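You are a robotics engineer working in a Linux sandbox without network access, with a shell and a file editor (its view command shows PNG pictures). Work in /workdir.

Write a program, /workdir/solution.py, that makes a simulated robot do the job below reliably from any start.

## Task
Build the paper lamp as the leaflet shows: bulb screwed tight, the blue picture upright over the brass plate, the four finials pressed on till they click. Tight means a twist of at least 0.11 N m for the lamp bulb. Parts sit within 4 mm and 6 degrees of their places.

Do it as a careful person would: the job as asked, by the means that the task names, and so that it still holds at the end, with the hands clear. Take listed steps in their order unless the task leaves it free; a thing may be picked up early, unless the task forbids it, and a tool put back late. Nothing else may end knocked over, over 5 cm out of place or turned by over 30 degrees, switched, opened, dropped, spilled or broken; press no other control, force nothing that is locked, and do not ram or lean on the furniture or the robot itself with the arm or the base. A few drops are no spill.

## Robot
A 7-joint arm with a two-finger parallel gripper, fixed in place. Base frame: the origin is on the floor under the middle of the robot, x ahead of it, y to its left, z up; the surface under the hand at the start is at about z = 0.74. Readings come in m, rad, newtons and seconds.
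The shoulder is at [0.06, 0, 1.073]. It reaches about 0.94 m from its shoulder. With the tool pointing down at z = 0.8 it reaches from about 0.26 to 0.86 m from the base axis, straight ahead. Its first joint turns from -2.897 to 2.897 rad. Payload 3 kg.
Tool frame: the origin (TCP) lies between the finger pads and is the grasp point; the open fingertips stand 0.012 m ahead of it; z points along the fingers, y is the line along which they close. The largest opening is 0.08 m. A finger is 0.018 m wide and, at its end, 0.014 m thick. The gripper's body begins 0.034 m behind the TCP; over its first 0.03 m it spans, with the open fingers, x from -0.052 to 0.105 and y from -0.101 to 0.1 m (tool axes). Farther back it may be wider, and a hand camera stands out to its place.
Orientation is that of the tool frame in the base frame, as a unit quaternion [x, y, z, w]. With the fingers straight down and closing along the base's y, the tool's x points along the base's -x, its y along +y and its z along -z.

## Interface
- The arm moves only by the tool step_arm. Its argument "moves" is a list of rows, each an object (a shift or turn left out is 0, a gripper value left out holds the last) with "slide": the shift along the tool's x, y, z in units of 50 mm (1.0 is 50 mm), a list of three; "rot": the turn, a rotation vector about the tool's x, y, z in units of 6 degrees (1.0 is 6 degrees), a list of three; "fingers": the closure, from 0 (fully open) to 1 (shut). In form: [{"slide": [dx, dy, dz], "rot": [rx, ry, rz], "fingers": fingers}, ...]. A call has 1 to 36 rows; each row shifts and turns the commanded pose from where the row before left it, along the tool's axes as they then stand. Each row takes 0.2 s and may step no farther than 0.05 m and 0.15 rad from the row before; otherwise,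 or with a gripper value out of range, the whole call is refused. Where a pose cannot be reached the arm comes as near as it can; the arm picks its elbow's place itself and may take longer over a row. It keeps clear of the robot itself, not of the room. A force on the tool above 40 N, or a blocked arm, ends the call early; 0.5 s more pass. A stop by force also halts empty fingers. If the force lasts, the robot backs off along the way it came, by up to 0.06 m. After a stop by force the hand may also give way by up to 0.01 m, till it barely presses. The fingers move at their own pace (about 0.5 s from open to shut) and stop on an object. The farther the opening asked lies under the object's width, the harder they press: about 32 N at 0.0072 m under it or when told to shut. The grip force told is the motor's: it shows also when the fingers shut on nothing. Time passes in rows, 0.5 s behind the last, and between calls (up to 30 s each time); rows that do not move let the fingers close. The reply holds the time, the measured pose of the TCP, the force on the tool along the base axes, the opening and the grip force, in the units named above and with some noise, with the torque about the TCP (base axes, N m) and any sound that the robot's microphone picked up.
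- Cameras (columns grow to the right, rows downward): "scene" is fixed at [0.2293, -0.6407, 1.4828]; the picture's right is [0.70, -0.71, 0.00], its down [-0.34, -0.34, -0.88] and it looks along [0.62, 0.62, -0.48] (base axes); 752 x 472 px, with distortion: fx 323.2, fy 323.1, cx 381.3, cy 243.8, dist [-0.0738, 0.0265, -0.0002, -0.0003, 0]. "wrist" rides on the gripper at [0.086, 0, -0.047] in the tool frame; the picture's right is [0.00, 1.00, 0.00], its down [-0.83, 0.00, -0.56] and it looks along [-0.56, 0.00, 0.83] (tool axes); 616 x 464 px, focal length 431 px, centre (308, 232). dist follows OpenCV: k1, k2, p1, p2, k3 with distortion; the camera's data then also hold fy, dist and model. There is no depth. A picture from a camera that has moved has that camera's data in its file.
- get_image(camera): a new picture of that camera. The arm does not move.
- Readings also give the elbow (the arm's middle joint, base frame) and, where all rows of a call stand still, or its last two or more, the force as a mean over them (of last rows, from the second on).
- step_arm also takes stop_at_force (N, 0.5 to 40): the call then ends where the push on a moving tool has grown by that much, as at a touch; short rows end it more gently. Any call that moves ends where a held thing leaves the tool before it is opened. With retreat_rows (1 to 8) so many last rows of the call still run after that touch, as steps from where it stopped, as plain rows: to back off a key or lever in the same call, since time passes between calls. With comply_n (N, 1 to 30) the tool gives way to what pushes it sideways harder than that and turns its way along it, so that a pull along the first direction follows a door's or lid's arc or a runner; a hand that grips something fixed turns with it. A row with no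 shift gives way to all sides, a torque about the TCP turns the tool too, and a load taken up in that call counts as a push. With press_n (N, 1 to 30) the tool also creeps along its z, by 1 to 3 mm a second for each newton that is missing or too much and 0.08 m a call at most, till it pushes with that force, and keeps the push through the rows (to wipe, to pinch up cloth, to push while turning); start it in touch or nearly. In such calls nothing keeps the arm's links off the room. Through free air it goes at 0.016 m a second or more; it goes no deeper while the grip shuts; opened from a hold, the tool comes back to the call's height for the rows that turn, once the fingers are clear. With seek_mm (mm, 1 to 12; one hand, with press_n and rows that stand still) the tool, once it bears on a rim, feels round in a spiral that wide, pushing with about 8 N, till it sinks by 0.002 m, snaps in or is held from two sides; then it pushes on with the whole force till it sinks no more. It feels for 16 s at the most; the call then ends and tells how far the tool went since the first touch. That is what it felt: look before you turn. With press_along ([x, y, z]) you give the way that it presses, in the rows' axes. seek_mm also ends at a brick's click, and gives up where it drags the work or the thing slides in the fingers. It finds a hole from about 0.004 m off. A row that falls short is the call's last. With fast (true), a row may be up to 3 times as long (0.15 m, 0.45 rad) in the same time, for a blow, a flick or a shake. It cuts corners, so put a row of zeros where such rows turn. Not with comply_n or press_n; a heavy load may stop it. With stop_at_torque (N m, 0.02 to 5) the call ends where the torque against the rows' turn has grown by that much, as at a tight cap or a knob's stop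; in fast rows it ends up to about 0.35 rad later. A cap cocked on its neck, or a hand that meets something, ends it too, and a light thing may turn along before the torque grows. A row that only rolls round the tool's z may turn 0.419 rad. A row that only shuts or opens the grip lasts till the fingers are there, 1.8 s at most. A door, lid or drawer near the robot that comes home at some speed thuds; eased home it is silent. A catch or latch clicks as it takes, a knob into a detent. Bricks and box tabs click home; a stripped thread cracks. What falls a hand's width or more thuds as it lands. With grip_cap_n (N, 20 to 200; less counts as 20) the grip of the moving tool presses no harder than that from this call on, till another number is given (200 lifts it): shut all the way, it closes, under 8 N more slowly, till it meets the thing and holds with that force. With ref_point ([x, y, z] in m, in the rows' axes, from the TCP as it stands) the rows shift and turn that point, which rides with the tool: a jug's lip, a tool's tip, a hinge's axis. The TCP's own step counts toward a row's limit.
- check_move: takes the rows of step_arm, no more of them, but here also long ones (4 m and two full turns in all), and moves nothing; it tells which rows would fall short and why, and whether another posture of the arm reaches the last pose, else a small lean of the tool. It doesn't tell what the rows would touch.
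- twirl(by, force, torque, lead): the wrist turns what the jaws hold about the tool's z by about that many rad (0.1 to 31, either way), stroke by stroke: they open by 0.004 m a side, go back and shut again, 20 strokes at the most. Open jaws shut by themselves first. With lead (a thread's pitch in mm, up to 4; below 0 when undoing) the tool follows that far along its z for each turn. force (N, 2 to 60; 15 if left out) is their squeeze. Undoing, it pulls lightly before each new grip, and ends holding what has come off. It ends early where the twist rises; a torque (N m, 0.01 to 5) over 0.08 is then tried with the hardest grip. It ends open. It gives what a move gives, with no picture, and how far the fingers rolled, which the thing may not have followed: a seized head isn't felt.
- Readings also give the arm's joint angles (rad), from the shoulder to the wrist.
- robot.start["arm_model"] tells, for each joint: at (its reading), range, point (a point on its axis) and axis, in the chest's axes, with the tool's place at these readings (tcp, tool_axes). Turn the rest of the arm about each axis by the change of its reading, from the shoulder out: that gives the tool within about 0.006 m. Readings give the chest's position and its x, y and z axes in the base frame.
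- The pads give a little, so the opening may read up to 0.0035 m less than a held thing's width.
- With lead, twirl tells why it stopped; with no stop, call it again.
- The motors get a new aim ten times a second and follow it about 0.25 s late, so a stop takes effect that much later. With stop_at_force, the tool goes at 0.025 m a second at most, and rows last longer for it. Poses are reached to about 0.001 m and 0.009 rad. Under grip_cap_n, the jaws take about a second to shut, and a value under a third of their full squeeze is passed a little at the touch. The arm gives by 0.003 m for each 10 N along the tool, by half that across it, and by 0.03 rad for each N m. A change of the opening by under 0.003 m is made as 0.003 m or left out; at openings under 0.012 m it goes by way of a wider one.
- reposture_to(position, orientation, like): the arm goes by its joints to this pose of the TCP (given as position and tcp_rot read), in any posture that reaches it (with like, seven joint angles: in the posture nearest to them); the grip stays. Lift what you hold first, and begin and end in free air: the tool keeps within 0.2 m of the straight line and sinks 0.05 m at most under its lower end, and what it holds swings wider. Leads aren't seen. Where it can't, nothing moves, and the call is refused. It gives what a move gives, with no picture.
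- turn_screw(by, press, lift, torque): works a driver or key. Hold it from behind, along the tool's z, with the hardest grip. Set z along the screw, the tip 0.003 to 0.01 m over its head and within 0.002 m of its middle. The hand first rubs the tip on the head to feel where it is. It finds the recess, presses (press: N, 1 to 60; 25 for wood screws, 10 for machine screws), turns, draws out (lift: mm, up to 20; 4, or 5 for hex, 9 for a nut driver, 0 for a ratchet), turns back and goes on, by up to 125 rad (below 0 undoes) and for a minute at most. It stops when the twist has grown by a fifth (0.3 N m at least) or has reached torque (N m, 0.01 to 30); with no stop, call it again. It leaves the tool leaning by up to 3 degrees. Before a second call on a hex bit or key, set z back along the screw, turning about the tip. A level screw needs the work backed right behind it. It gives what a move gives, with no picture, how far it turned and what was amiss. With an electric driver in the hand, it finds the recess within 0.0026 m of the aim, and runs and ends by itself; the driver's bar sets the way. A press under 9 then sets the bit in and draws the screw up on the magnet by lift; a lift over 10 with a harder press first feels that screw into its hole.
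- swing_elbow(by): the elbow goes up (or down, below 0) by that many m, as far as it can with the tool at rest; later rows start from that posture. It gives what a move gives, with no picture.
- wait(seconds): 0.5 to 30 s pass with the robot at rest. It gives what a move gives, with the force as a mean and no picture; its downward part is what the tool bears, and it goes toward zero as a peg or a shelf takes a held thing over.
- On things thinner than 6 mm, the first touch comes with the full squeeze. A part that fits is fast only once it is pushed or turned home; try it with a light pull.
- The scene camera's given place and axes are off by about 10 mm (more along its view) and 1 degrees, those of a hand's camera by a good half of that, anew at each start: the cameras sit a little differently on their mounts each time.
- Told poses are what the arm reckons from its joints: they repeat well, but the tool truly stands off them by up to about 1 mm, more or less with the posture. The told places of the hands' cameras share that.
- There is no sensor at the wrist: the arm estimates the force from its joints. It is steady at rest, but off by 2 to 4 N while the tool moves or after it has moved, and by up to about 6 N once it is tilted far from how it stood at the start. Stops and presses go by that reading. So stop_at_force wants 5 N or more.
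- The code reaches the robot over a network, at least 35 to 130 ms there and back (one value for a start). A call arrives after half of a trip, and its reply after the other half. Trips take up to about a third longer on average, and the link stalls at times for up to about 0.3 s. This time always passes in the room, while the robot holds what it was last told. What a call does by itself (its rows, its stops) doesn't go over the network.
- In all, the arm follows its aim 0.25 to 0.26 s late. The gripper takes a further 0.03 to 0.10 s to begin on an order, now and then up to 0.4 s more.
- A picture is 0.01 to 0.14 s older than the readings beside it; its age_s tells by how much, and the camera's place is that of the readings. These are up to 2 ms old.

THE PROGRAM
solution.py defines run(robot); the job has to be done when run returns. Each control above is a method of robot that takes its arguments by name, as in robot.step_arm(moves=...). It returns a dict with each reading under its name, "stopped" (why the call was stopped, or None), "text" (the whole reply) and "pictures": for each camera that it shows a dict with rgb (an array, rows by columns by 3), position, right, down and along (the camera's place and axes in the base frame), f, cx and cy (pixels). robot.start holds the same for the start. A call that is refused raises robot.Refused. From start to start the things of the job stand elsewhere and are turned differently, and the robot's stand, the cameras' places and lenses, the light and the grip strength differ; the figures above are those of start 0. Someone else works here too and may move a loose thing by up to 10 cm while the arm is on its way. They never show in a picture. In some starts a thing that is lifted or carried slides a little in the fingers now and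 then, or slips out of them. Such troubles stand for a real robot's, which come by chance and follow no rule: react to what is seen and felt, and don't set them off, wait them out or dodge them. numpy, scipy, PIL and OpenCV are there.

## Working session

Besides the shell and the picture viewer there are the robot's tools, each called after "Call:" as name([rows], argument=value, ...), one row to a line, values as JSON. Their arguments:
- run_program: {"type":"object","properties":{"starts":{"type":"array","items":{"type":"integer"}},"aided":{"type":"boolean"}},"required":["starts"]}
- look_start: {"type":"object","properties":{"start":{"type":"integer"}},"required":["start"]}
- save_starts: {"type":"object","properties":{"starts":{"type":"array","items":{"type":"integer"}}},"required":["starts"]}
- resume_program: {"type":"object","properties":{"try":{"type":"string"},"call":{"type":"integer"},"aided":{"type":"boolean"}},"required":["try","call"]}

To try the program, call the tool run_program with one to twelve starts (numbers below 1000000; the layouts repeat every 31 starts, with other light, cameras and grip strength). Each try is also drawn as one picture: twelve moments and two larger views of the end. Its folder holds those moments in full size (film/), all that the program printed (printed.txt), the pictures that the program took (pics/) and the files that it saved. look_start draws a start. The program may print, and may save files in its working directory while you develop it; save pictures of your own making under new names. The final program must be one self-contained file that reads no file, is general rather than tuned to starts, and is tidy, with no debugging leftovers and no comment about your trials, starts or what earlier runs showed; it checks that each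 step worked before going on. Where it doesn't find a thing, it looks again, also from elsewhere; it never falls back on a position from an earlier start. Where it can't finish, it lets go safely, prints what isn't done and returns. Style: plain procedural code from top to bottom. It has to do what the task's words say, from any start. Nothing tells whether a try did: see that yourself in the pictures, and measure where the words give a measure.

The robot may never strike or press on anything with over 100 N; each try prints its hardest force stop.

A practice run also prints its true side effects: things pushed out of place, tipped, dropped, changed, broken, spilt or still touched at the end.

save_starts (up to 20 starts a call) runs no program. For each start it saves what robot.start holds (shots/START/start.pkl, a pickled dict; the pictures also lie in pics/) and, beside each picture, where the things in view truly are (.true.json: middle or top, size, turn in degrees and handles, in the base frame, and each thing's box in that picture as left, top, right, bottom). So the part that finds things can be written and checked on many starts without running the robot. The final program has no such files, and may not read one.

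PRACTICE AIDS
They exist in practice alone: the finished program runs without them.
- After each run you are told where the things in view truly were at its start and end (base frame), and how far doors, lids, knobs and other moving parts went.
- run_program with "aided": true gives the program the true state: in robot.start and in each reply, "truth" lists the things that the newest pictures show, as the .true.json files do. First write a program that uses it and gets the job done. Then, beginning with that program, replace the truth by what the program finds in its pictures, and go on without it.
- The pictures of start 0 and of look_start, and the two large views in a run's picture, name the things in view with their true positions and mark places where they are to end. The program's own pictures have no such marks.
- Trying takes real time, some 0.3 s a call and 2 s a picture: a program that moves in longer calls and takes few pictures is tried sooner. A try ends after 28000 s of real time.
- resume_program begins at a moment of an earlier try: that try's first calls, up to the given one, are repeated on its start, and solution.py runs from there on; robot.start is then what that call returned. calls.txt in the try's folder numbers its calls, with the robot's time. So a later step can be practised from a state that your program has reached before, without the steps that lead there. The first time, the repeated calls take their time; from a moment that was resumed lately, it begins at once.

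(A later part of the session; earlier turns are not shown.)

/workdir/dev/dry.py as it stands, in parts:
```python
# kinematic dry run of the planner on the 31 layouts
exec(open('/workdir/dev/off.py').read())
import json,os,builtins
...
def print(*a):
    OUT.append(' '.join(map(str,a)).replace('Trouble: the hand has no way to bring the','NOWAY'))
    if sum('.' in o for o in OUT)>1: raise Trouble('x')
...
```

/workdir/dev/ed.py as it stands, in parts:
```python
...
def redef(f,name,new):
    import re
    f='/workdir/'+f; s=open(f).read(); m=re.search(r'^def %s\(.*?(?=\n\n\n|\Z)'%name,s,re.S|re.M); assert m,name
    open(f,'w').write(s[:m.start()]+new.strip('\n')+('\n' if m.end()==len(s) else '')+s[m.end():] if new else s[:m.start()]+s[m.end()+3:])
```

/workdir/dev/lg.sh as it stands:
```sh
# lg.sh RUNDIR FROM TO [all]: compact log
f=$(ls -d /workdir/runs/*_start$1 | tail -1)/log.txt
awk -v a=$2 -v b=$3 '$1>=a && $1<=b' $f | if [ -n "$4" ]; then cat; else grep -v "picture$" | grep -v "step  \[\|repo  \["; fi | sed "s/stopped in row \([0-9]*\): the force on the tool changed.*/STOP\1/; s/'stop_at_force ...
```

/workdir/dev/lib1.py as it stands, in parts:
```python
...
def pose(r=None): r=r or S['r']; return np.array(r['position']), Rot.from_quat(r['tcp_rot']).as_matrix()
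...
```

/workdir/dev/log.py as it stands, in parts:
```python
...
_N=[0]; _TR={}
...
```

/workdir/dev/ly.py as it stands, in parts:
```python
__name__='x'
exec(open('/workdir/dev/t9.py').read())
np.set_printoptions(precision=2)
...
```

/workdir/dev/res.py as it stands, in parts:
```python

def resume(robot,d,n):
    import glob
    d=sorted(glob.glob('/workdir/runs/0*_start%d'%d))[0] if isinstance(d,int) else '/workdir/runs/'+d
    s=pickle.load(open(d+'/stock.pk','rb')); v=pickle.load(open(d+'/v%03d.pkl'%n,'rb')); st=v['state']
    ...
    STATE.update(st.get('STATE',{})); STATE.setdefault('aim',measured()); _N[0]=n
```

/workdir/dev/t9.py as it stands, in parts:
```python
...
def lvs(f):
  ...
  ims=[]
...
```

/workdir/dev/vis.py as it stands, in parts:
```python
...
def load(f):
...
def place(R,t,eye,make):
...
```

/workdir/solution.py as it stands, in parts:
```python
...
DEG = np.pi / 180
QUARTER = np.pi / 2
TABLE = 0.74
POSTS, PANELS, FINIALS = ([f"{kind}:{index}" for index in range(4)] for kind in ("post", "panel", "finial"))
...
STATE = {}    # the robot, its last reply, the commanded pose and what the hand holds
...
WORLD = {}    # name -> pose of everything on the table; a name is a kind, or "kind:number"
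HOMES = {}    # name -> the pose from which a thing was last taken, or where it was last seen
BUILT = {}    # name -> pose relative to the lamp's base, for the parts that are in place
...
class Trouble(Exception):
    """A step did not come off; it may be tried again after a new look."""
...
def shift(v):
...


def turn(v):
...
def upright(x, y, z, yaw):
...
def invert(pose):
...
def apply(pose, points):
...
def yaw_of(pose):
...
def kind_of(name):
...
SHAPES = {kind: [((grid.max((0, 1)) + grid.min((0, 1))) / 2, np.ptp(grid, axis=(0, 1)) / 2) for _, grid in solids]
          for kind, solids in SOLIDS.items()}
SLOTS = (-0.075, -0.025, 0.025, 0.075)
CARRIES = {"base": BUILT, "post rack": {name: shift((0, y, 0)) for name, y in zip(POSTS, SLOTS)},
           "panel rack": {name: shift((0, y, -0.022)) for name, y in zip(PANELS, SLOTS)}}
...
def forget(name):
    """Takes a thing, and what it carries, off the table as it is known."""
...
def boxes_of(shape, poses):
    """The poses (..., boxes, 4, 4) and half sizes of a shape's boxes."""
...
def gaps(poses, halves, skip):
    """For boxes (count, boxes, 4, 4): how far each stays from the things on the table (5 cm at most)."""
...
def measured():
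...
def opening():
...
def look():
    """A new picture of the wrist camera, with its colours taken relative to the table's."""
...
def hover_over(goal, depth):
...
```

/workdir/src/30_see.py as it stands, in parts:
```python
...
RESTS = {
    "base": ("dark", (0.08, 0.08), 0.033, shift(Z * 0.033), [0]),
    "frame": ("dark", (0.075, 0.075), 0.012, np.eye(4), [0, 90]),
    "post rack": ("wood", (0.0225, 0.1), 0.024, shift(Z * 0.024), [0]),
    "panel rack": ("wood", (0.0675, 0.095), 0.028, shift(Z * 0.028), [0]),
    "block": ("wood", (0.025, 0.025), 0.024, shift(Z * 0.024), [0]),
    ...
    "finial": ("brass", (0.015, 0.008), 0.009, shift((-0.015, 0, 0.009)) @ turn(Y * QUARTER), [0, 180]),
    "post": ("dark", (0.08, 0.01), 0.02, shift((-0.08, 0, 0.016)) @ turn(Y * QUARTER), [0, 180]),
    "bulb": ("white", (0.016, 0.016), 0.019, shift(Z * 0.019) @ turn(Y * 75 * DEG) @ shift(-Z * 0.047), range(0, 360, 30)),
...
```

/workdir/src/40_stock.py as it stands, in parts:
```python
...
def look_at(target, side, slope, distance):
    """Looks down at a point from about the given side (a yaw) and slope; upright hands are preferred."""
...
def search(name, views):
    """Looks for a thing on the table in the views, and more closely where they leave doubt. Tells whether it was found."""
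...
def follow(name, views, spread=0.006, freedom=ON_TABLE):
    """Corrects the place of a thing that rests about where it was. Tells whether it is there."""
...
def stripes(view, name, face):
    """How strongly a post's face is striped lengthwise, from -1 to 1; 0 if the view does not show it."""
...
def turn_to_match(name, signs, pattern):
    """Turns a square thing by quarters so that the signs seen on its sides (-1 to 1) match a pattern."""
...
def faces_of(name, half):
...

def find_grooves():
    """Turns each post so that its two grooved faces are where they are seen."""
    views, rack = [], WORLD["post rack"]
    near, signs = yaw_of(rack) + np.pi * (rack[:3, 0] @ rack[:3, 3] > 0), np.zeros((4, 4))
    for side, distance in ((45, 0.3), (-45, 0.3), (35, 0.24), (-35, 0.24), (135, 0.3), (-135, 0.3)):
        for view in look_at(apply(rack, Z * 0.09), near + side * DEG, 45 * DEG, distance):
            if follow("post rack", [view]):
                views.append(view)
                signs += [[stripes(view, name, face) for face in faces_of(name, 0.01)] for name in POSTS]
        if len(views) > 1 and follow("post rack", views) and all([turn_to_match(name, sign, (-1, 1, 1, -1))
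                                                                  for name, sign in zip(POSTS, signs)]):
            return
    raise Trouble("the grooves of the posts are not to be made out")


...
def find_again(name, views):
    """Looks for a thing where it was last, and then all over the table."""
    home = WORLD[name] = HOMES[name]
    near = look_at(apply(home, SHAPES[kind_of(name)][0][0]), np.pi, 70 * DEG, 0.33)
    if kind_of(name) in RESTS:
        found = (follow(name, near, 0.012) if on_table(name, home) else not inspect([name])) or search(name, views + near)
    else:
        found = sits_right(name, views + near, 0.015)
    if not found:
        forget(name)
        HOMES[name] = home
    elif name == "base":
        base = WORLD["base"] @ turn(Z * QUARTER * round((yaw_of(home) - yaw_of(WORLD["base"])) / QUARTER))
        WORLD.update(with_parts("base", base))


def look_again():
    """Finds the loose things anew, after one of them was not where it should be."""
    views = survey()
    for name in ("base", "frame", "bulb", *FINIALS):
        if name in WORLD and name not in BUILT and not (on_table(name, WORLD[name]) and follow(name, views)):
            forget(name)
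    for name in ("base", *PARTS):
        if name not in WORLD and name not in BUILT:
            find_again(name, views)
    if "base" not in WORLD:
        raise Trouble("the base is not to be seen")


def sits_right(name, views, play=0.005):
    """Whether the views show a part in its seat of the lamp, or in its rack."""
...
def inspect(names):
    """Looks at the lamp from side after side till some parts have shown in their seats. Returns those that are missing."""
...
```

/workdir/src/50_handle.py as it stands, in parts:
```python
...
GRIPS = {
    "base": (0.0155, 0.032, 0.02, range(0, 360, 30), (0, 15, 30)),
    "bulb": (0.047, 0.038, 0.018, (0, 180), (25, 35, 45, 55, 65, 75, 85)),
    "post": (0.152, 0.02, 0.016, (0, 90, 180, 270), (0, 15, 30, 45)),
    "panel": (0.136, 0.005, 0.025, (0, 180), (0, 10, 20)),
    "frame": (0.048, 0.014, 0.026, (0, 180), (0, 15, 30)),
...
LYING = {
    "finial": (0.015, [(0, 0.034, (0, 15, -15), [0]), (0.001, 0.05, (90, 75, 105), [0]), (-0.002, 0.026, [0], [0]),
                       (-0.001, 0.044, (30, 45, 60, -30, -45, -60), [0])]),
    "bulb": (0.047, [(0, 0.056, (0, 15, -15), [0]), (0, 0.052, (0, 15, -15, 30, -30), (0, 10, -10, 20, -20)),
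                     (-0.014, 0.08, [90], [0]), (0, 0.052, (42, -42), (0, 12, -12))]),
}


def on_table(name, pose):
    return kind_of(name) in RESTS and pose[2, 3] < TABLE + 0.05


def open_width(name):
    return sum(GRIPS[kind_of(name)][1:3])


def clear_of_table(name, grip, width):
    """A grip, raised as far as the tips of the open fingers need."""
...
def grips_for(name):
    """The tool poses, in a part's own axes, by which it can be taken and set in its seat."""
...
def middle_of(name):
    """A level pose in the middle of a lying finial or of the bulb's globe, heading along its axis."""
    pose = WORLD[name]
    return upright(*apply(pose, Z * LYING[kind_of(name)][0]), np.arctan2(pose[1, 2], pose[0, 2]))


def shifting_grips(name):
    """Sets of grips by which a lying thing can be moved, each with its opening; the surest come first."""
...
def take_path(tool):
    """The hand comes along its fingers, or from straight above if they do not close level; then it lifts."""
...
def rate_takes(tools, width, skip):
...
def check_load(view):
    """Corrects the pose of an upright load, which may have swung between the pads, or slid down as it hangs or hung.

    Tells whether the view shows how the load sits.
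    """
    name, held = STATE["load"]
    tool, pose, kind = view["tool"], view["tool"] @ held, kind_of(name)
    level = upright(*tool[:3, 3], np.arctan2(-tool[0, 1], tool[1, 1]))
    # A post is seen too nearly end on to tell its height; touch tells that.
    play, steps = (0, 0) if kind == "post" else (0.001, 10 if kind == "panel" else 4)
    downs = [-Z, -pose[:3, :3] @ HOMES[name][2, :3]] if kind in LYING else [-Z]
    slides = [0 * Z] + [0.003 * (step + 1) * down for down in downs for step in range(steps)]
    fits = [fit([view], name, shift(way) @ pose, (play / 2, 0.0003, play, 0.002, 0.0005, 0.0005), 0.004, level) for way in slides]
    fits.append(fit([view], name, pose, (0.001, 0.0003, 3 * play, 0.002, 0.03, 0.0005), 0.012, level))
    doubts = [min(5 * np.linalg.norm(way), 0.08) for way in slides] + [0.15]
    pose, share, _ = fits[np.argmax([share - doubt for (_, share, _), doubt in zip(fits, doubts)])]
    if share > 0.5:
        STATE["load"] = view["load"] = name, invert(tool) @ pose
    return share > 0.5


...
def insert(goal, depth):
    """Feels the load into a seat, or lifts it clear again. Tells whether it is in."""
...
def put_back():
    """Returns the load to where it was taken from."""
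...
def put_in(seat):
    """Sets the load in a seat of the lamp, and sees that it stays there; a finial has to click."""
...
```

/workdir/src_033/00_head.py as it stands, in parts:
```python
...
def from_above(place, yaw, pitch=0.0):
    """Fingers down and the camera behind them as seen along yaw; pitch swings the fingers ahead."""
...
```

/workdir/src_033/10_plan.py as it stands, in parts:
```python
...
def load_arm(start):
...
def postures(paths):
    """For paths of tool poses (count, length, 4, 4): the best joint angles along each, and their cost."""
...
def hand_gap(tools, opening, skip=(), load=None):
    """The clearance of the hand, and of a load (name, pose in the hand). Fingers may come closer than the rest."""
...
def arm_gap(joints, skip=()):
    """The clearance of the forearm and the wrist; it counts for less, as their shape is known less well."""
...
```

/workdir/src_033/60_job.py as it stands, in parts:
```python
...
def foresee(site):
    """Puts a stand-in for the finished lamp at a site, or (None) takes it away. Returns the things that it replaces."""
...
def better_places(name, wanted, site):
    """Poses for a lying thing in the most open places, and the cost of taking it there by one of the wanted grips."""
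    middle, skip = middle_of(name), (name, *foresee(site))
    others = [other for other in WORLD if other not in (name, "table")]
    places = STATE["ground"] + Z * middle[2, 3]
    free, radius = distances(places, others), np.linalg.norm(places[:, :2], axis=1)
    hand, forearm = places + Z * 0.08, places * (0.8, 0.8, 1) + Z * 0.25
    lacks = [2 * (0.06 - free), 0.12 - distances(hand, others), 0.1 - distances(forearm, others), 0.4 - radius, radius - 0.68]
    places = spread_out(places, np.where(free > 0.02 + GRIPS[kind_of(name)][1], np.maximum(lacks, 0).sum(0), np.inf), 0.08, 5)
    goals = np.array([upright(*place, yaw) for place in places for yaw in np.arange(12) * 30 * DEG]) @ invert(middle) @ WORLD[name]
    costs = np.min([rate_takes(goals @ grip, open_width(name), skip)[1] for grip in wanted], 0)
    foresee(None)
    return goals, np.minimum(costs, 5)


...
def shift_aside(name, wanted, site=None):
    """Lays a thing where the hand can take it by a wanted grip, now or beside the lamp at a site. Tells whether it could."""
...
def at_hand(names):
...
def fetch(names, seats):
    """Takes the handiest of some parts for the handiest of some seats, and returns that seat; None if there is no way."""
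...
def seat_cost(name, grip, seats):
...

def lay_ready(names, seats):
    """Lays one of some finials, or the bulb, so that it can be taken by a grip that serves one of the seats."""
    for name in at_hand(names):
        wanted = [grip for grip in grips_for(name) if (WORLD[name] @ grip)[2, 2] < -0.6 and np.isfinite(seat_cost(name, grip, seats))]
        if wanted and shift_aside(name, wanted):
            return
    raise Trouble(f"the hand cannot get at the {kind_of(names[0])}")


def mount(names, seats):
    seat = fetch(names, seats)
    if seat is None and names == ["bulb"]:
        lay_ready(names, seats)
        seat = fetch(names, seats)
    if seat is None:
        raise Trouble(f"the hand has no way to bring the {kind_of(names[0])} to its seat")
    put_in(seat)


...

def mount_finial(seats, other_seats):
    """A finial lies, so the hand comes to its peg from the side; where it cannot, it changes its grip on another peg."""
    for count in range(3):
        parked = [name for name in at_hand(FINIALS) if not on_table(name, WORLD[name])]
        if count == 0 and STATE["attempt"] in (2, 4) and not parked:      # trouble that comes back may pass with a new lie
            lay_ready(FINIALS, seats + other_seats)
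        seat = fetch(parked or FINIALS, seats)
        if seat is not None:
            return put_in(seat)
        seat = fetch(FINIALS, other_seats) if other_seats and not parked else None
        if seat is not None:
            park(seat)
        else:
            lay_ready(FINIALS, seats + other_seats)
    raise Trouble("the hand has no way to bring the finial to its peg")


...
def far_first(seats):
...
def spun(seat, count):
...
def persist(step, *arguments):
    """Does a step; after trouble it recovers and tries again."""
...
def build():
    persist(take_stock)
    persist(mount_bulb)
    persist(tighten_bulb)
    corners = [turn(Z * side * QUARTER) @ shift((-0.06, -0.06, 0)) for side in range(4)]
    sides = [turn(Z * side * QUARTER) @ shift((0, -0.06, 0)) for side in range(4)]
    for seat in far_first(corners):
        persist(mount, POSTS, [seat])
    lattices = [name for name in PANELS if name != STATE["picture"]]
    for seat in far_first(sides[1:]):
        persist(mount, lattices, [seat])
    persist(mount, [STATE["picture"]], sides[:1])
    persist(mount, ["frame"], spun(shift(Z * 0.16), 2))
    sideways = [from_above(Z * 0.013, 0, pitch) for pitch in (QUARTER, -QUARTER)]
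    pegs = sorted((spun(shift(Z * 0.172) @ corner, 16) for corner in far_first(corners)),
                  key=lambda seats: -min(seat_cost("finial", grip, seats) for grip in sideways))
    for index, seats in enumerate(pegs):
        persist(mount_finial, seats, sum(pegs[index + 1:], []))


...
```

View /tmp/m1.png

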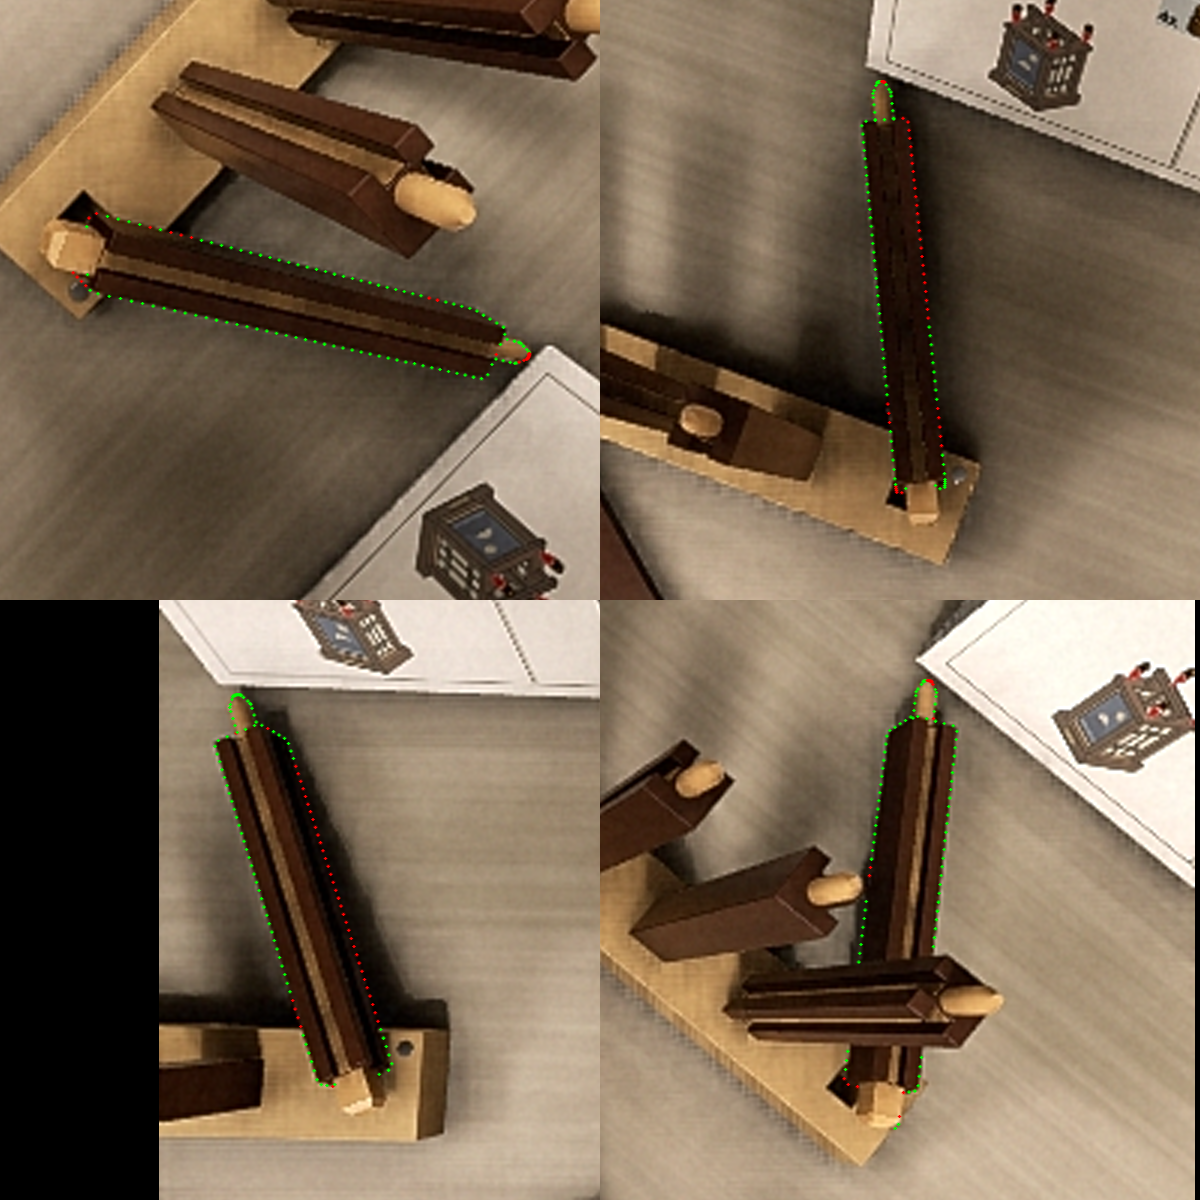

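```bash
cd /workdir && python3 - <<'E'
import sys
sys.path.insert(0,'/workdir/dev'); from ed import *
sub('src/30_see.py','shift((-0.08, 0, 0.016)) @ turn(Y * QUARTER)','shift((-0.08, 0, 0.01)) @ turn(Y * QUARTER)')
redef('src/40_stock.py','find_grooves','''def find_grooves(names):
    """Turns the posts that stand in the rack so that their two grooved faces are where they are seen."""
    views, rack = [], WORLD["post rack"]
    CARRIES["post rack"] = {name: invert(rack) @ WORLD[name] for name in names}
    near, signs = yaw_of(rack) + np.pi * (rack[:3, 0] @ rack[:3, 3] > 0), np.zeros((len(names), 4))
    for side, distance in ((45, 0.3), (-45, 0.3), (35, 0.24), (-35, 0.24), (135, 0.3), (-135, 0.3)):
        for view in look_at(apply(rack, Z * 0.09), near + side * DEG, 45 * DEG, distance):
            if follow("post rack", [view]):
                views.append(view)
                signs += [[stripes(view, name, face) for face in faces_of(name, 0.01)] for name in names]
        if len(views) > 1 and follow("post rack", views):
            if all([turn_to_match(name, sign, (-1, 1, 1, -1)) for name, sign in zip(names, signs)]):
                return
    raise Trouble("the grooves of the posts are not to be made out")
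''')
sub('src/40_stock.py','    find_grooves()\n','    find_grooves(POSTS)\n')
sub('src/40_stock.py','''    if kind_of(name) in RESTS:
        found = (follow(name, near, 0.012) if on_table(name, home) else not inspect([name])) or search(name, views + near)
    else:
        found = sits_right(name, views + near, 0.015)
    if not found:
''','''    if name in POSTS + PANELS:
        found = not on_table(name, home) and sits_right(name, views + near, 0.015)
    else:
        found = follow(name, near, 0.012) if on_table(name, home) else not inspect([name])
    if not found and (name in PANELS or not search(name, views + near)):
''')
sub('src/40_stock.py','''    for name in ("base", "frame", "bulb", *FINIALS):
        if name in WORLD and name not in BUILT and not (on_table(name, WORLD[name]) and follow(name, views)):
''','''    for name in ("base", "frame", "bulb", *FINIALS, *lying(POSTS)):
        if name in WORLD and name not in BUILT and not (on_table(name, WORLD[name]) and follow(name, views)):
''')
sub('src/50_handle.py','"post": (0.152, 0.02, 0.016, (0, 90, 180, 270), (0, 15, 30, 45)),','"post": (0.152, 0.02, 0.016, (0, 90, 180, 270), (0, 15, 30, 45, 60, 75, 90)),')
sub('src/50_handle.py','''(0, 0.052, (42, -42), (0, 12, -12))]),
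''','''(0, 0.052, (42, -42), (0, 12, -12))]),
    "post": (0.08, [(along, 0.036, [0], [0]) for along in (0, -0.03, 0.03, -0.05, 0.05, -0.07, 0.07)]),
''')
redef('src/50_handle.py','on_table','''def on_table(name, pose):
    return kind_of(name) in RESTS and (pose[2, 2] < 0.9 if name in POSTS else pose[2, 3] < TABLE + 0.05)


def lying(names):
    return [name for name in names if name in WORLD and kind_of(name) in LYING and on_table(name, WORLD[name])]
''')
sub('src/50_handle.py','"""A level pose in the middle of a lying finial or of the bulb\'s globe, heading along its axis."""','"""A level pose in the middle of a lying finial or post, or of the bulb\'s globe, heading along its axis."""')
sub('src/50_handle.py','if kind in LYING else [-Z]','if kind in ("bulb", "finial") else [-Z]')
sub('src/60_job.py','''    goals = np.array([upright(*place, yaw) for place in places for yaw in np.arange(12) * 30 * DEG]) @ invert(middle) @ WORLD[name]
    costs = np.min([rate_takes(goals @ grip, open_width(name), skip)[1] for grip in wanted], 0)
    foresee(None)
    return goals, np.minimum(costs, 5)
''','''    goals = np.array([goal @ RESTS[kind][3] for place in places for goal in spun(upright(*place[:2], TABLE, 0), 12)])
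    costs = np.min([rate_takes(goals @ grip, open_width(name), skip)[1] for grip in wanted], 0)
    foresee(None)
    room = gaps(*boxes_of(SHAPES[kind], goals), (name, "table")).min(1)
    return goals, np.where(room > 0.005, np.minimum(costs, 5), np.inf)
''')
sub('src/60_job.py','''    middle, skip = middle_of(name), (name, *foresee(site))
''','''    kind, skip = kind_of(name), (name, *foresee(site))
''')
sub('src/60_job.py','''    places = STATE["ground"] + Z * middle[2, 3]
''','''    places = STATE["ground"] + Z * (TABLE + GRIPS[kind][1] / 2)
''')
sub('src/60_job.py','np.where(free > 0.02 + GRIPS[kind_of(name)][1],','np.where(free > 0.02 + GRIPS[kind][1],')
redef('src/60_job.py','lay_ready','''def lay_ready(names, seats):
    """Lays one of some lying things so that it can be taken by a grip that serves a seat. Tells whether it could."""
    for name in lying(names):
        wanted = [grip for grip in grips_for(name)
                  if (WORLD[name] @ grip)[2, 2] < -0.6 and np.isfinite(seat_cost(name, grip, seats))]
        if wanted and shift_aside(name, wanted):
            return True
    return False


def fetch_anyhow(names, seats):
    """Like fetch; but where no grip serves as things lie, one of them is first laid ready."""
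    seat = fetch(names, seats)
    return fetch(names, seats) if seat is None and lay_ready(names, seats) else seat
''')
redef('src/60_job.py','mount','''def mount(names, seats):
    seat = fetch_anyhow(names, seats)
    if seat is None:
        raise Trouble(f"the hand has no way to bring the {kind_of(names[0])} to its seat")
    put_in(seat)
''')
sub('src/60_job.py','''def mount_finial(seats, other_seats):
''','''def stand_up(name):
    """Stands a fallen post in its rack again, if the hand can get at it."""
    slot = invert(WORLD["base"]) @ WORLD["post rack"] @ shift(Y * SLOTS[POSTS.index(name)])
    seat = fetch_anyhow([name], spun(slot, 4))
    if seat is not None:
        HOMES[name] = WORLD["base"] @ seat
        put_back()


def mount_post(seat):
    """Only a post that stands in the rack, with its grooves known, goes into the base."""
    fallen = lying(POSTS)
    for name in fallen:
        stand_up(name)
    standing = at_hand([name for name in POSTS if name not in lying(POSTS)])
    if fallen or STATE["attempt"]:
        find_grooves(standing)
    mount(standing, [seat])


def mount_finial(seats, other_seats):
''')
sub('src/60_job.py','''        else:
            lay_ready(FINIALS, seats + other_seats)
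''','''        elif not lay_ready(FINIALS, seats + other_seats):
            break
''')
sub('src/60_job.py','persist(mount, POSTS, [seat])','persist(mount_post, seat)')
E
cat > /tmp/x.py <<'E'

def run(robot):
    resume(robot,'035_start526',106)
    STATE['reply']=robot.start; STATE['aim']=measured(); _N[0]=113; forget('post:0')
    corners=[turn(Z*side*QUARTER)@shift((-0.06,-0.06,0)) for side in range(4)]
    look_again()
    for seat in far_first(corners): persist(mount_post,seat)
    print('ok',list(BUILT))
E
cat src/*.py dev/log.py dev/res.py /tmp/x.py > solution.py; cat dev/dry.py | head -70
```

```text
# kinematic dry run of the planner on the 31 layouts
exec(open('/workdir/dev/off.py').read())
import json,os,builtins
np.set_printoptions(precision=3)
class Rb:
    class Refused(Exception): pass
    def __init__(s,st): s.q=np.array(st['joint angles']); s.w=0.08; s.obj=0; s.P=forward(s.q[None])[0][0]; s.bad=0
    def r(s,text=''): return {'position':s.P[:3,3],'tcp_rot':Rotation.from_matrix(s.P[:3,:3]).as_quat(),'grip_width':s.w,'joint angles':s.q,'stopped':None,'text':text,'clock':0}
    def wait(s,**k): return s.r()
    def twirl(s,**k): return s.r('rose to the torque')
    def reposture_to(s,position,orientation,like): s.q=np.array(like); s.P=pose_of(Rotation.from_quat(orientation).as_matrix(),position); return s.r()
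    def step_arm(s,moves,**k):
        for m in moves:
            s.P=s.P@shift(np.array(m.get('slide',(0,0,0)))*0.05)@turn(np.array(m.get('rot',(0,0,0)))*6*DEG)
            if 'fingers' in m: s.w=max(0.08*(1-m['fingers']),s.obj if m['fingers']==1 else 0)
        q,e=inverse(s.P[None],s.q[None],15); s.q=q[0]
        if e[0]>0.002: OUT.append('IK!')
        return s.r('snap')
OUT=[]
def print(*a):
    OUT.append(' '.join(map(str,a)).replace('Trouble: the hand has no way to bring the','NOWAY'))
    if sum('.' in o for o in OUT)>1: raise Trouble('x')
look=lambda:{}; follow=lambda *a:True; check_load=lambda v:True; check_hold=lambda:None; look_again=lambda:None
def lower(goal): slide(tool_for(goal)); return 0
def enter(goal,depth,floor): slide(tool_for(goal)); return True
inspect=lambda n:[]
_take=take
def take(n,g,w,j,**k):
    STATE['robot'].obj=GRIPS[kind_of(n)][1]-0.001; OUT.append('%s%s/%.0f'%(n[0]+n[1]+n[-1],'w%.0f'%(w*1000) if abs(w-open_width(n))>0.001 else '',np.arccos(min(1,-(WORLD[n]@g)[2,2]))/DEG)); _take(n,g,w,j,**k)
_pd=put_down
def put_down(g): OUT.append('->%.0f'%(apart(g,HOMES[STATE["load"][0]])*1000)); _pd(g)
_pk=park
def park(g): OUT.append('park'); _pk(g)
LEAF=json.load(open('/workdir/dev/leaf.json')) if os.path.exists('/workdir/dev/leaf.json') else {}
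def layout(s):
    T={}
    for c in('scene','wrist'):
        for t in json.load(open(f'/workdir/shots/{s}/pics/000_{c}.true.json'))['things']: T[tuple(t['centre'])]=t
    T=list(T.values()); W={}; k=0
    for t in T:
        c=t['centre']; n=t['name']; a=t['yaw']*DEG
        if n=='paper lamp base': W['base']=upright(c[0],c[1],0.773,a)
        if n=='lamp top frame': W['frame']=upright(c[0],c[1],0.74,a)
        if n=='lamp post' and abs(a)<0.1: x,y=c[0],c[1]-0.365
        if n=='brass finial': W['finial:%d'%k]=upright(*c,a)@turn(Y*QUARTER)@shift(-Z*0.016); k+=1
        if n=='lamp bulb': W['bulb']=upright(c[0],c[1],0.7555,LEAF.get('b%d'%s,(s*97)%360)*DEG)@turn(Y*75*DEG)@shift(-Z*0.033)
    W.update(with_parts('post rack',upright(x,y+0.29,0.764,0))); W.update(with_parts('panel rack',upright(x-0.06,y-0.27,0.768,-QUARTER))); W['block']=upright(x-0.22,y-0.15,0.764,0)
    far=max(p[0,3]+(0.1 if n=='base' else 0.03) for n,p in W.items() if abs(p[1,3]-y)<0.25)
    l=LEAF.get(str(s),(max(x+0.12,far+0.01),y,-90)); W['leaflet']=upright(l[0],l[1],0.74,l[2]*DEG)@turn(-X*27*DEG)
    return W
def dry(s,rng=None):
    st=pickle.load(open(f'/workdir/shots/{s}/start.pkl','rb')); load_arm(st); WORLD.clear(); BUILT.clear(); MISSES.clear(); STATE.clear(); OUT.clear()
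    rb=Rb(st); STATE.update(robot=rb,reply=rb.r(),load=None,aim=rb.P,clicks=0,attempt=0,picture='panel:0'); CAMERA.update(mount=MOUNT,error=np.eye(4))
    WORLD["table"]=shift(Z*TABLE)
    f=f'/workdir/dev/stock/{s}.pk'
    if os.path.exists(f): d=pickle.load(open(f,'rb')); WORLD.update(d['WORLD']); STATE['picture']=d['picture']
    else: WORLD.update(layout(s))
    if rng is not None: rng(s)
    STATE["ground"] = ground_covered()
    global take_stock; take_stock=lambda *a:None; t=time.time()
    try: build(); ok='ok'
    except Trouble: ok='FAILED'
    builtins.print(s,ok,'%.0fs'%(time.time()-t),' '.join(o for o in OUT if not(o[:2] in('po','pa','fr') and '/' in o and int(o.split('/')[1])<16))[:420],flush=True)
if __name__=='__main__':
    for s in map(int,sys.argv[1:]): dry(s)
```

Call:
resume_program(try="035_start526", call=112, aided=true)

```text
start 526: the program crashed; ended at 699 s after 282 calls; force stops 0; side effects: an post4 on the floor; picture: runs/037_start526/film.png
truly, at the start (base frame, m): paper lamp base middle [0.611, 0.192, 0.767], turned 21.0 degrees; lamp post middle [0.75, 0.465, 0.847], turned 0.0 degrees; lamp post middle [0.75, 0.415, 0.847], turned -90.0 degrees; lamp post middle [0.75, 0.365, 0.847], turned 90.0 degrees; lamp post middle [0.75, 0.315, 0.847], turned 180.0 degrees; white lattice panel middle [0.763, -0.17, 0.825], turned -90.0 degrees; white lattice panel middle [0.713, -0.17, 0.825], turned -90.0 degrees; white lattice panel middle [0.667, -0.17, 0.825], turned -90.0 degrees; blue picture panel middle [0.613, -0.17, 0.825], turned -90.0 degrees; lamp top frame middle [0.614, 0.449, 0.769], turned 51.0 degrees; lamp bulb middle [0.654, 0.006, 0.755], turned 78.0 degrees; brass finial middle [0.831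, 0.171, 0.749], turned -7.0 degrees; brass finial middle [0.465, -0.039, 0.749], turned -60.0 degrees; brass finial middle [0.477, 0.282, 0.749], turned 71.0 degrees; brass finial middle [0.588, -0.037, 0.749], turned 143.0 degrees
truly, at the end (base frame, m): paper lamp base middle [0.611, 0.192, 0.767], turned 21.0 degrees; lamp post middle [0.576, 0.114, 0.857], turned 21.0 degrees; lamp post middle [0.646, 0.27, 0.857], turned -159.0 degrees; lamp post middle [0.689, 0.158, 0.857], turned 111.0 degrees; lamp post middle [0.264, -0.628, 0.01], turned -126.0 degrees; white lattice panel middle [0.763, -0.17, 0.825], turned -90.0 degrees; white lattice panel middle [0.713, -0.17, 0.825], turned -90.0 degrees; white lattice panel middle [0.667, -0.17, 0.825], turned -90.0 degrees; blue picture panel middle [0.613, -0.17, 0.825], turned -90.0 degrees; lamp top frame middle [0.614, 0.449, 0.769], turned 51.0 degrees; lamp bulb middle [0.611, 0.192, 0.807], turned 91.0 degrees; brass finial middle [0.538, -0.138, 0.749], turned 75.0 degrees; brass finial middle [0.465, -0.039, 0.749], turned -60.0 degrees; brass finial middle [0.477, 0.282, 0.749], turned 71.0 degrees; brass finial middle [0.588, -0.037, 0.749], turned 143.0 degrees
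444 Trouble: a part is not to be seen.
492 Trouble: a part is not to be seen.
543 Trouble: a part is not to be seen.
594 Trouble: a part is not to be seen.
646 Trouble: a part is not to be seen.
699 Trouble: a part is not to be seen.
Traceback (most recent call last):
  File "solution.py", line 1722, in run
    for seat in far_first(corners): persist(mount_post,seat)
                                    ~~~~~~~^^^^^^^^^^^^^^^^^
  File "solution.py", line 1595, in persist
    raise Trouble("the trouble does not pass")
<run_path>.Trouble: the trouble does not pass
```

Call:
resume_program(try="035_start526", call=113, aided=true)

```text
start 526: the program crashed; ended at 585 s after 219 calls; force stops 0; side effects: none; picture: runs/038_start526/film.png
truly, at the start (base frame, m): paper lamp base middle [0.611, 0.192, 0.767], turned 21.0 degrees; lamp post middle [0.75, 0.465, 0.847], turned 0.0 degrees; lamp post middle [0.75, 0.415, 0.847], turned -90.0 degrees; lamp post middle [0.75, 0.365, 0.847], turned 90.0 degrees; lamp post middle [0.75, 0.315, 0.847], turned 180.0 degrees; white lattice panel middle [0.763, -0.17, 0.825], turned -90.0 degrees; white lattice panel middle [0.713, -0.17, 0.825], turned -90.0 degrees; white lattice panel middle [0.667, -0.17, 0.825], turned -90.0 degrees; blue picture panel middle [0.613, -0.17, 0.825], turned -90.0 degrees; lamp top frame middle [0.614, 0.449, 0.769], turned 51.0 degrees; lamp bulb middle [0.654, 0.006, 0.755], turned 78.0 degrees; brass finial middle [0.831, 0.171, 0.749], turned -7.0 degrees; brass finial middle [0.465, -0.039, 0.749], turned -60.0 degrees; brass finial middle [0.477, 0.282, 0.749], turned 71.0 degrees; brass finial middle [0.588, -0.037, 0.749], turned 143.0 degrees
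truly, at the end (base frame, m): paper lamp base middle [0.611, 0.192, 0.767], turned 21.0 degrees; lamp post middle [0.576, 0.115, 0.857], turned 21.0 degrees; lamp post middle [0.645, 0.27, 0.857], turned -159.0 degrees; lamp post middle [0.689, 0.158, 0.857], turned 111.0 degrees; lamp post middle [0.826, 0.343, 0.764], turned 0.0 degrees; white lattice panel middle [0.763, -0.17, 0.825], turned -90.0 degrees; white lattice panel middle [0.713, -0.17, 0.825], turned -90.0 degrees; white lattice panel middle [0.667, -0.17, 0.825], turned -90.0 degrees; blue picture panel middle [0.613, -0.17, 0.825], turned -90.0 degrees; lamp top frame middle [0.614, 0.449, 0.769], turned 51.0 degrees; lamp bulb middle [0.611, 0.192, 0.807], turned 91.0 degrees; brass finial middle [0.465, -0.039, 0.749], turned -60.0 degrees; brass finial middle [0.477, 0.282, 0.749], turned 71.0 degrees; brass finial middle [0.588, -0.037, 0.749], turned 143.0 degrees
460 Trouble: a part is not to be seen.
487 Trouble: a part is not to be seen.
512 Trouble: a part is not to be seen.
535 Trouble: a part is not to be seen.
561 Trouble: a part is not to be seen.
585 Trouble: a part is not to be seen.
Traceback (most recent call last):
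  File "solution.py", line 1722, in run
    for seat in far_first(corners): persist(mount_post,seat)
                                    ~~~~~~~^^^^^^^^^^^^^^^^^
  File "solution.py", line 1595, in persist
    raise Trouble("the trouble does not pass")
<run_path>.Trouble: the trouble does not pass
```

```bash
cd /workdir && bash dev/lg.sh 526 280 490 | grep -v "step {" | cut -c1-200 | head -70
```

```text
 309.7 follow base True [(0.93, 2603)] 
 309.7 follow frame True [(0.98, 2737)] 
 309.7 follow finial:0 True [(0.97, 140)] 
 309.7 follow finial:1 True [(0.98, 143)] 
 309.7 follow finial:2 True [(0.97, 245)] 
 309.7 follow finial:3 True [(0.98, 145)] 
 317.7 sits post:0 False (0.16, 126)
 317.7 search post:0 True [(0.82, 915), (0.73, 828), (0.47, 153)] [753.09 306.24 777.32]
 323.8 follow post rack True [(0.97, 1513)] 
 328.7 follow post rack True [(0.97, 1416)] 
 328.7 follow post rack True [(0.96, 2912)] 
 328.7 match post:1 [ 0. 1. 2. -1.] True
 328.7 match post:2 [-2. 1. 0. -1.] True
 328.7 match post:3 [-1. 0. 1. -2.] True
 328.7 TAKE post:1 at [750.81 364.27 763.91] lean 0 skew 0 w 36
 336.2 follow post:1 True [(0.94, 375)] e-t [ 0.81 -0.85 0.4 ] dyaw -0.1 tilt 0.0 true 0
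 348.0 load post:1 [(0.59, 153), (0.72, 187)] change [-0. 0.15 -0. ] [-0.04 -0. 0. ] e-t [ 1.26 -1.16 -0.28] dyaw 0.0 tilt 0.2 true 0
 348.0 follow base True [(0.8, 778)] e-t [ 1.22 -0.02 0.09] dyaw -0.1 tilt 0.0 true 0
 356.9 enter True 3.9
 359.1 lower rest 0.8
 366.3 follow base True [(1.0, 985)] e-t [1.01 0.14 0.09] dyaw -0.0 tilt 0.0 true 0
 366.3 sits post:1 True (0.99, 241)
 371.1 follow post rack True [(0.97, 1162)] 
 375.9 follow post rack True [(0.98, 1101)] 
 375.9 follow post rack True [(0.98, 2267)] 
 375.9 match post:2 [-2. 1. 0. -1.] True
 375.9 match post:3 [-1. 0. 1. -2.] True
 375.9 TAKE post:2 at [750.57 414.62 763.89] lean 15 skew 0 w 36
 383.4 follow post:2 True [(0.95, 464)] e-t [ 0.85 -0.46 0.39] dyaw -0.0 tilt 0.0 true 0
 397.2 load post:2 [(0.89, 443), (0.94, 471)] change [-0. 0.07 -0. ] [-0.1 -0. 0.03] e-t [-0.28 -0.48 -0.89] dyaw 0.1 tilt 0.1 true 0
 397.2 follow base True [(0.99, 457)] e-t [ 0.68 -0.17 0.09] dyaw -0.0 tilt 0.0 true 0
 406.0 enter True 3.0
 408.0 lower rest 0.8
 413.5 follow base True [(1.0, 1141)] e-t [0.93 0.12 0.09] dyaw 0.0 tilt 0.0 true 0
 413.5 sits post:2 True (0.99, 218)
 417.1 follow post rack True [(0.97, 741)] 
 422.0 follow post rack True [(0.99, 796)] 
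 422.0 follow post rack True [(0.98, 1533)] 
 422.0 match post:3 [-1. 0. 1. -2.] True
 422.0 TAKE post:3 at [750.8 464.64 763.88] lean 15 skew 0 w 36
 426.9 follow post:3 True [(0.95, 481)] e-t [ 0.71 -0.69 0.38] dyaw -0.1 tilt 0.0 true 0
 443.1 load post:3 [(0.86, 318), (0.87, 318)] change [-0. 0.07 -0. ] [-0.06 -0. 0.02] e-t [ 0.95 -0.15 -0.82] dyaw 0.2 tilt 0.1 true 0
 443.1 follow base True [(0.96, 1067)] e-t [0.8 0.11 0.09] dyaw 0.2 tilt 0.0 true 0
 452.0 enter True 3.0
 453.9 lower rest 0.7
 459.7 follow base True [(0.98, 1219)] e-t [0.97 0.07 0.09] dyaw 0.0 tilt 0.0 true 0
 459.7 sits post:3 True (0.97, 176)
 459.7 PRINT Trouble: a part is not to be seen.
 486.7 follow base True [(0.89, 2724)] 
 486.7 follow frame True [(0.98, 2853)] 
 486.7 follow finial:0 True [(0.98, 187)] 
 486.7 follow finial:1 True [(0.93, 182)] 
 486.7 follow finial:2 True [(0.98, 217)] 
 486.7 follow finial:3 True [(0.97, 143)] 
 486.7 follow post:0 True [(0.82, 797)] 
 486.7 PRINT Trouble: a part is not to be seen.
```

```bash
cd /workdir && grep picture runs/038_start526/log.txt | awk '$1>459' | head -9 | tr '\n' ' '; cat > dev/ly2.py <<'E'
__name__='x'
exec(open('/workdir/dev/t9.py').read())
np.set_printoptions(precision=2)
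f=sys.argv[1]; name=sys.argv[2]
v=lvs(f); st=pickle.load(open(f,'rb'))['state']; STATE.update(st['STATE']); STATE['attempt']=0
load_arm(pickle.load(open('/workdir/runs/035_start526/stock.pk','rb'))['start'])
print(list(WORLD)); print(WORLD[name])
slot = invert(WORLD["base"]) @ WORLD["post rack"] @ shift(Y * SLOTS[POSTS.index(name)]); seats=spun(slot,4)
for g in grips_for(name):
    t=WORLD[name]@g
    print('z',g[:3,2],'x',g[:3,0],'down %.2f'%t[2,2],'take %.2f'%rate_takes([t],0.036,[name])[1][0],'put %.2f'%seat_cost(name,g,seats))
for grips,w in shifting_grips(name):
    tools=WORLD[name]@grips
    print(rate_takes(tools,w,[name])[1]); print('   gap',1000*hand_gap(tools,w,[name])); print('   reach',postures(tools[:,None])[1])
E
python3 dev/ly2.py runs/038_start526/v$(grep picture runs/038_start526/log.txt | awk '$1>462' | head -1 | sed 's/.*#\([0-9]*\).*/\1/').pkl post:0
```

```text
 459.7   #227 picture  466.9   #230 picture  470.1   #233 picture  473.6   #236 picture  476.3   #239 picture  479.9   #242 picture  482.8   #245 picture  486.7   #248 picture  491.1   #251 picture ['table', 'base', 'leaflet', 'frame', 'panel rack', 'panel:0', 'panel:1', 'panel:2', 'panel:3', 'post rack', 'block', 'finial:1', 'finial:2', 'finial:3', 'finial:0', 'bulb', 'post:0', 'post:1', 'post:2', 'post:3']
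[[-0.18 -0.43  0.88  0.75]
 [-0.01  0.9   0.44  0.31]
 [-0.98  0.07 -0.17  0.78]
 [ 0.    0.    0.    1.  ]]
z [ 0.5   0.   -0.87] x [-0.87 -0.   -0.5 ] down -0.34 take inf put 0.36
z [ 0.71 -0.   -0.71] x [-0.71 -0.   -0.71] down -0.57 take inf put 1.13
z [ 0.87  0.   -0.5 ] x [-0.5  -0.   -0.87] down -0.77 take inf put inf
z [ 0.97  0.   -0.26] x [-0.26 -0.   -0.97] down -0.91 take inf put inf
z [1. 0. 0.] x [ 0. -0. -1.] down -0.98 take inf put inf
z [ 1. -0. -0.] x [0. 0. 1.] down -0.98 take inf put inf
z [ 0.97 -0.   -0.26] x [ 0.26 -0.    0.97] down -0.91 take inf put inf
z [ 0.87 -0.   -0.5 ] x [ 0.5  -0.    0.87] down -0.77 take inf put inf
z [ 0.71 -0.   -0.71] x [ 0.71 -0.    0.71] down -0.57 take inf put 1.13
z [ 0.5  -0.   -0.87] x [ 0.87 -0.    0.5 ] down -0.34 take inf put 0.36
[inf inf inf inf inf inf inf inf inf inf inf inf inf inf]
   gap [ -9.31  29.53  35.01  33.79   8.69 -17.48 -28.65  -8.31  11.4   27.2   18.88   0.67 -11.59 -28.65]
   reach [ inf  inf  inf  inf 0.39 0.   0.01 0.07 0.03 0.39  inf  inf  inf  inf]
[inf inf inf inf inf inf inf inf inf inf inf inf inf inf]
   gap [-19.11 -14.38  -5.45   7.08   5.26  -0.05 -28.65 -28.35  -0.05   5.26   7.08  -5.45 -14.38 -28.65]
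   reach [ inf  inf  inf  inf 0.   0.01 0.19 0.19 0.04 0.    inf  inf  inf  inf]
[inf inf inf inf inf inf inf inf inf inf inf inf inf inf]
   gap [-23.06   5.73  21.26  30.67   6.8  -23.66 -28.65   1.59  12.9   18.14  -4.93 -18.66 -13.65 -28.65]
   reach [ inf  inf  inf  inf  inf 0.33 0.18 0.18 0.33  inf  inf  inf  inf  inf]
[inf inf inf inf inf inf inf inf inf inf inf inf inf inf]
   gap [-75.28 -75.49 -70.63 -61.03 -70.63 -75.49 -74.55 -74.55 -75.49 -70.63 -61.03 -70.63 -75.49 -75.28]
   reach [ inf  inf  inf 0.25 0.   0.01 0.19 0.19 0.05 0.   0.25  inf  inf  inf]
[inf inf inf inf inf inf inf inf inf inf inf inf inf inf]
   gap [-38.93 -10.14   5.39  14.8    6.8  -23.66 -28.65  14.93  24.99   2.28 -12.84 -12.26 -10.14 -33.3 ]
   reach [ inf  inf  inf  inf  inf  inf 0.56 0.56  inf  inf  inf  inf  inf  inf]
[inf inf inf inf inf inf inf inf inf inf inf inf inf inf]
   gap [-75.28 -75.49 -70.63 -61.03 -70.63 -75.49 -75.28 -75.28 -75.49 -70.63 -61.03 -70.63 -75.49 -75.28]
   reach [ inf  inf  inf 0.   0.   0.01 0.22 0.22 0.05 0.01 0.    inf  inf  inf]
[inf inf inf inf inf inf inf inf inf inf inf inf inf inf]
   gap [-49.17 -26.01 -10.48  -1.07   6.8   -8.15 -28.65  17.31  12.76  -7.5  -11.06 -10.48 -26.01 -49.17]
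   reach [inf inf inf inf inf inf inf inf inf inf inf inf inf inf]
```

```bash
cd /workdir && cat > dev/ly3.py <<'E'
__name__='x'
exec(open('/workdir/dev/t9.py').read())
np.set_printoptions(precision=1)
name='post:0'
load_arm(pickle.load(open('/workdir/runs/035_start526/stock.pk','rb'))['start'])
for f in sys.argv[1:]:
  v=lvs(f); st=pickle.load(open(f,'rb'))['state']; STATE.update(st['STATE']); STATE['attempt']=0
  print(f,[n for n in BUILT])
  rows=[(al,p,side,roll,sk) for al in np.arange(-0.07,0.071,0.01) for p in range(-45,46,5) for side in (0,180) for roll in (0,10,-10,20,-20) for sk in (0,)]
  tools=np.array([WORLD[name]@clear_of_table(name,invert(WORLD[name])@middle_of(name)@from_above(X*al,(side+sk)*DEG,p*DEG)@turn(X*roll*DEG),0.036) for al,p,side,roll,sk in rows])
  j,c=rate_takes(tools,0.036,[name])
  print(np.isfinite(c).sum(),len(c))
  for i in np.argsort(c)[:12]:
    if np.isfinite(c[i]): print(rows[i],'%.2f'%c[i])
  i=[k for k,r in enumerate(rows) if abs(r[0])<1e-6 and r[1:]==(15,0,0,0)][0]
  P=np.array(take_path(tools[i])); print('hand',hand_gap(P,0.036,[name])*1000); jj,cc=postures(P[None]); print(cc,arm_gap(jj[0],[name])*1000)
E
grep picture runs/038_start526/log.txt | awk '$1>318 && $1<330' | tr '\n' ' '; python3 dev/ly3.py runs/038_start526/v139.pkl runs/038_start526/v230.pkl
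```

```text
 323.8   #140 picture  328.7   #143 picture Traceback (most recent call last):
  File "/workdir/dev/ly3.py", line 7, in <module>
    v=lvs(f); st=pickle.load(open(f,'rb'))['state']; STATE.update(st['STATE']); STATE['attempt']=0
  File "<string>", line 5, in lvs
  File "<string>", line 3, in restore
FileNotFoundError: [Errno 2] No such file or directory: 'runs/038_start526/v139.pkl'
```

```bash
cd /workdir && python3 dev/ly3.py runs/038_start526/v140.pkl runs/038_start526/v230.pkl; grep "picture" runs/038_start526/log.txt | awk '$1>366 && $1<425' | tr '\n' ' '
```

```text
runs/038_start526/v140.pkl ['bulb']
0 2850
hand [-31.2 -22.8 -17.6 -16.7 -16.7]
[0.5] [ 1.3 -4.9 -3.8 -5.1 -2.6]
runs/038_start526/v230.pkl ['bulb', 'post:1', 'post:2', 'post:3']
5 2850
(np.float64(-0.019999999999999997), 10, 0, -20, 0) 1.40
(np.float64(-0.03), -5, 180, 10, 0) 1.42
(np.float64(-0.03), 5, 0, -10, 0) 1.42
(np.float64(-0.019999999999999997), -10, 180, 20, 0) 1.46
(np.float64(-0.009999999999999995), 10, 0, -10, 0) 1.65
hand [35.  43.7 23.7  8.7 47.3]
[0.5] [ 7.6 -5.3 -6.2 -7.3  2.9]
 366.3   #167 picture  371.1   #170 picture  375.9   #173 picture  383.4   #177 picture  397.2   #186 picture  413.5   #197 picture  417.1   #200 picture  422.0   #203 picture 
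```

```bash
cd /workdir && ls runs/020_start173 runs/024_start186 | grep -v "^v" | tr '\n' ' '; grep "picture" runs/020_start173/log.txt | awk '$1<373' | tail -2; cat > /tmp/x.py <<'E'

def run(robot):
    resume(robot,'035_start526',106)
    home=WORLD['post:0']; forget('post:0')
    STATE['reply']=robot.start; STATE['aim']=measured(); _N[0]=111
    pose=home.copy(); pose[:3,3]=measured()[:3,3]-Z*0.182
    STATE.update(load=('post:0',invert(measured())@pose),width=opening(),open=0.036)
    rack=WORLD['post rack']
    for a in (0,0.014,0.035,0):
        hover_over(shift(rack[:3,0]*a)@home,0.016); look()
        print(a,[t for t in _TR['now'] if 'post' in t['name'] and t['centre'][2]>0.86],measured()[:3,3]*1000,opening())
E
cat src/*.py dev/log.py dev/res.py /tmp/x.py > solution.py
```

```text
runs/020_start173: calls.txt film film.png log.txt pics printed.txt solution.py stock.pk  runs/024_start186: calls.txt film film.png log.txt pics printed.txt solution.py stock.pk  349.6   #171 picture
 356.3   #176 picture
```

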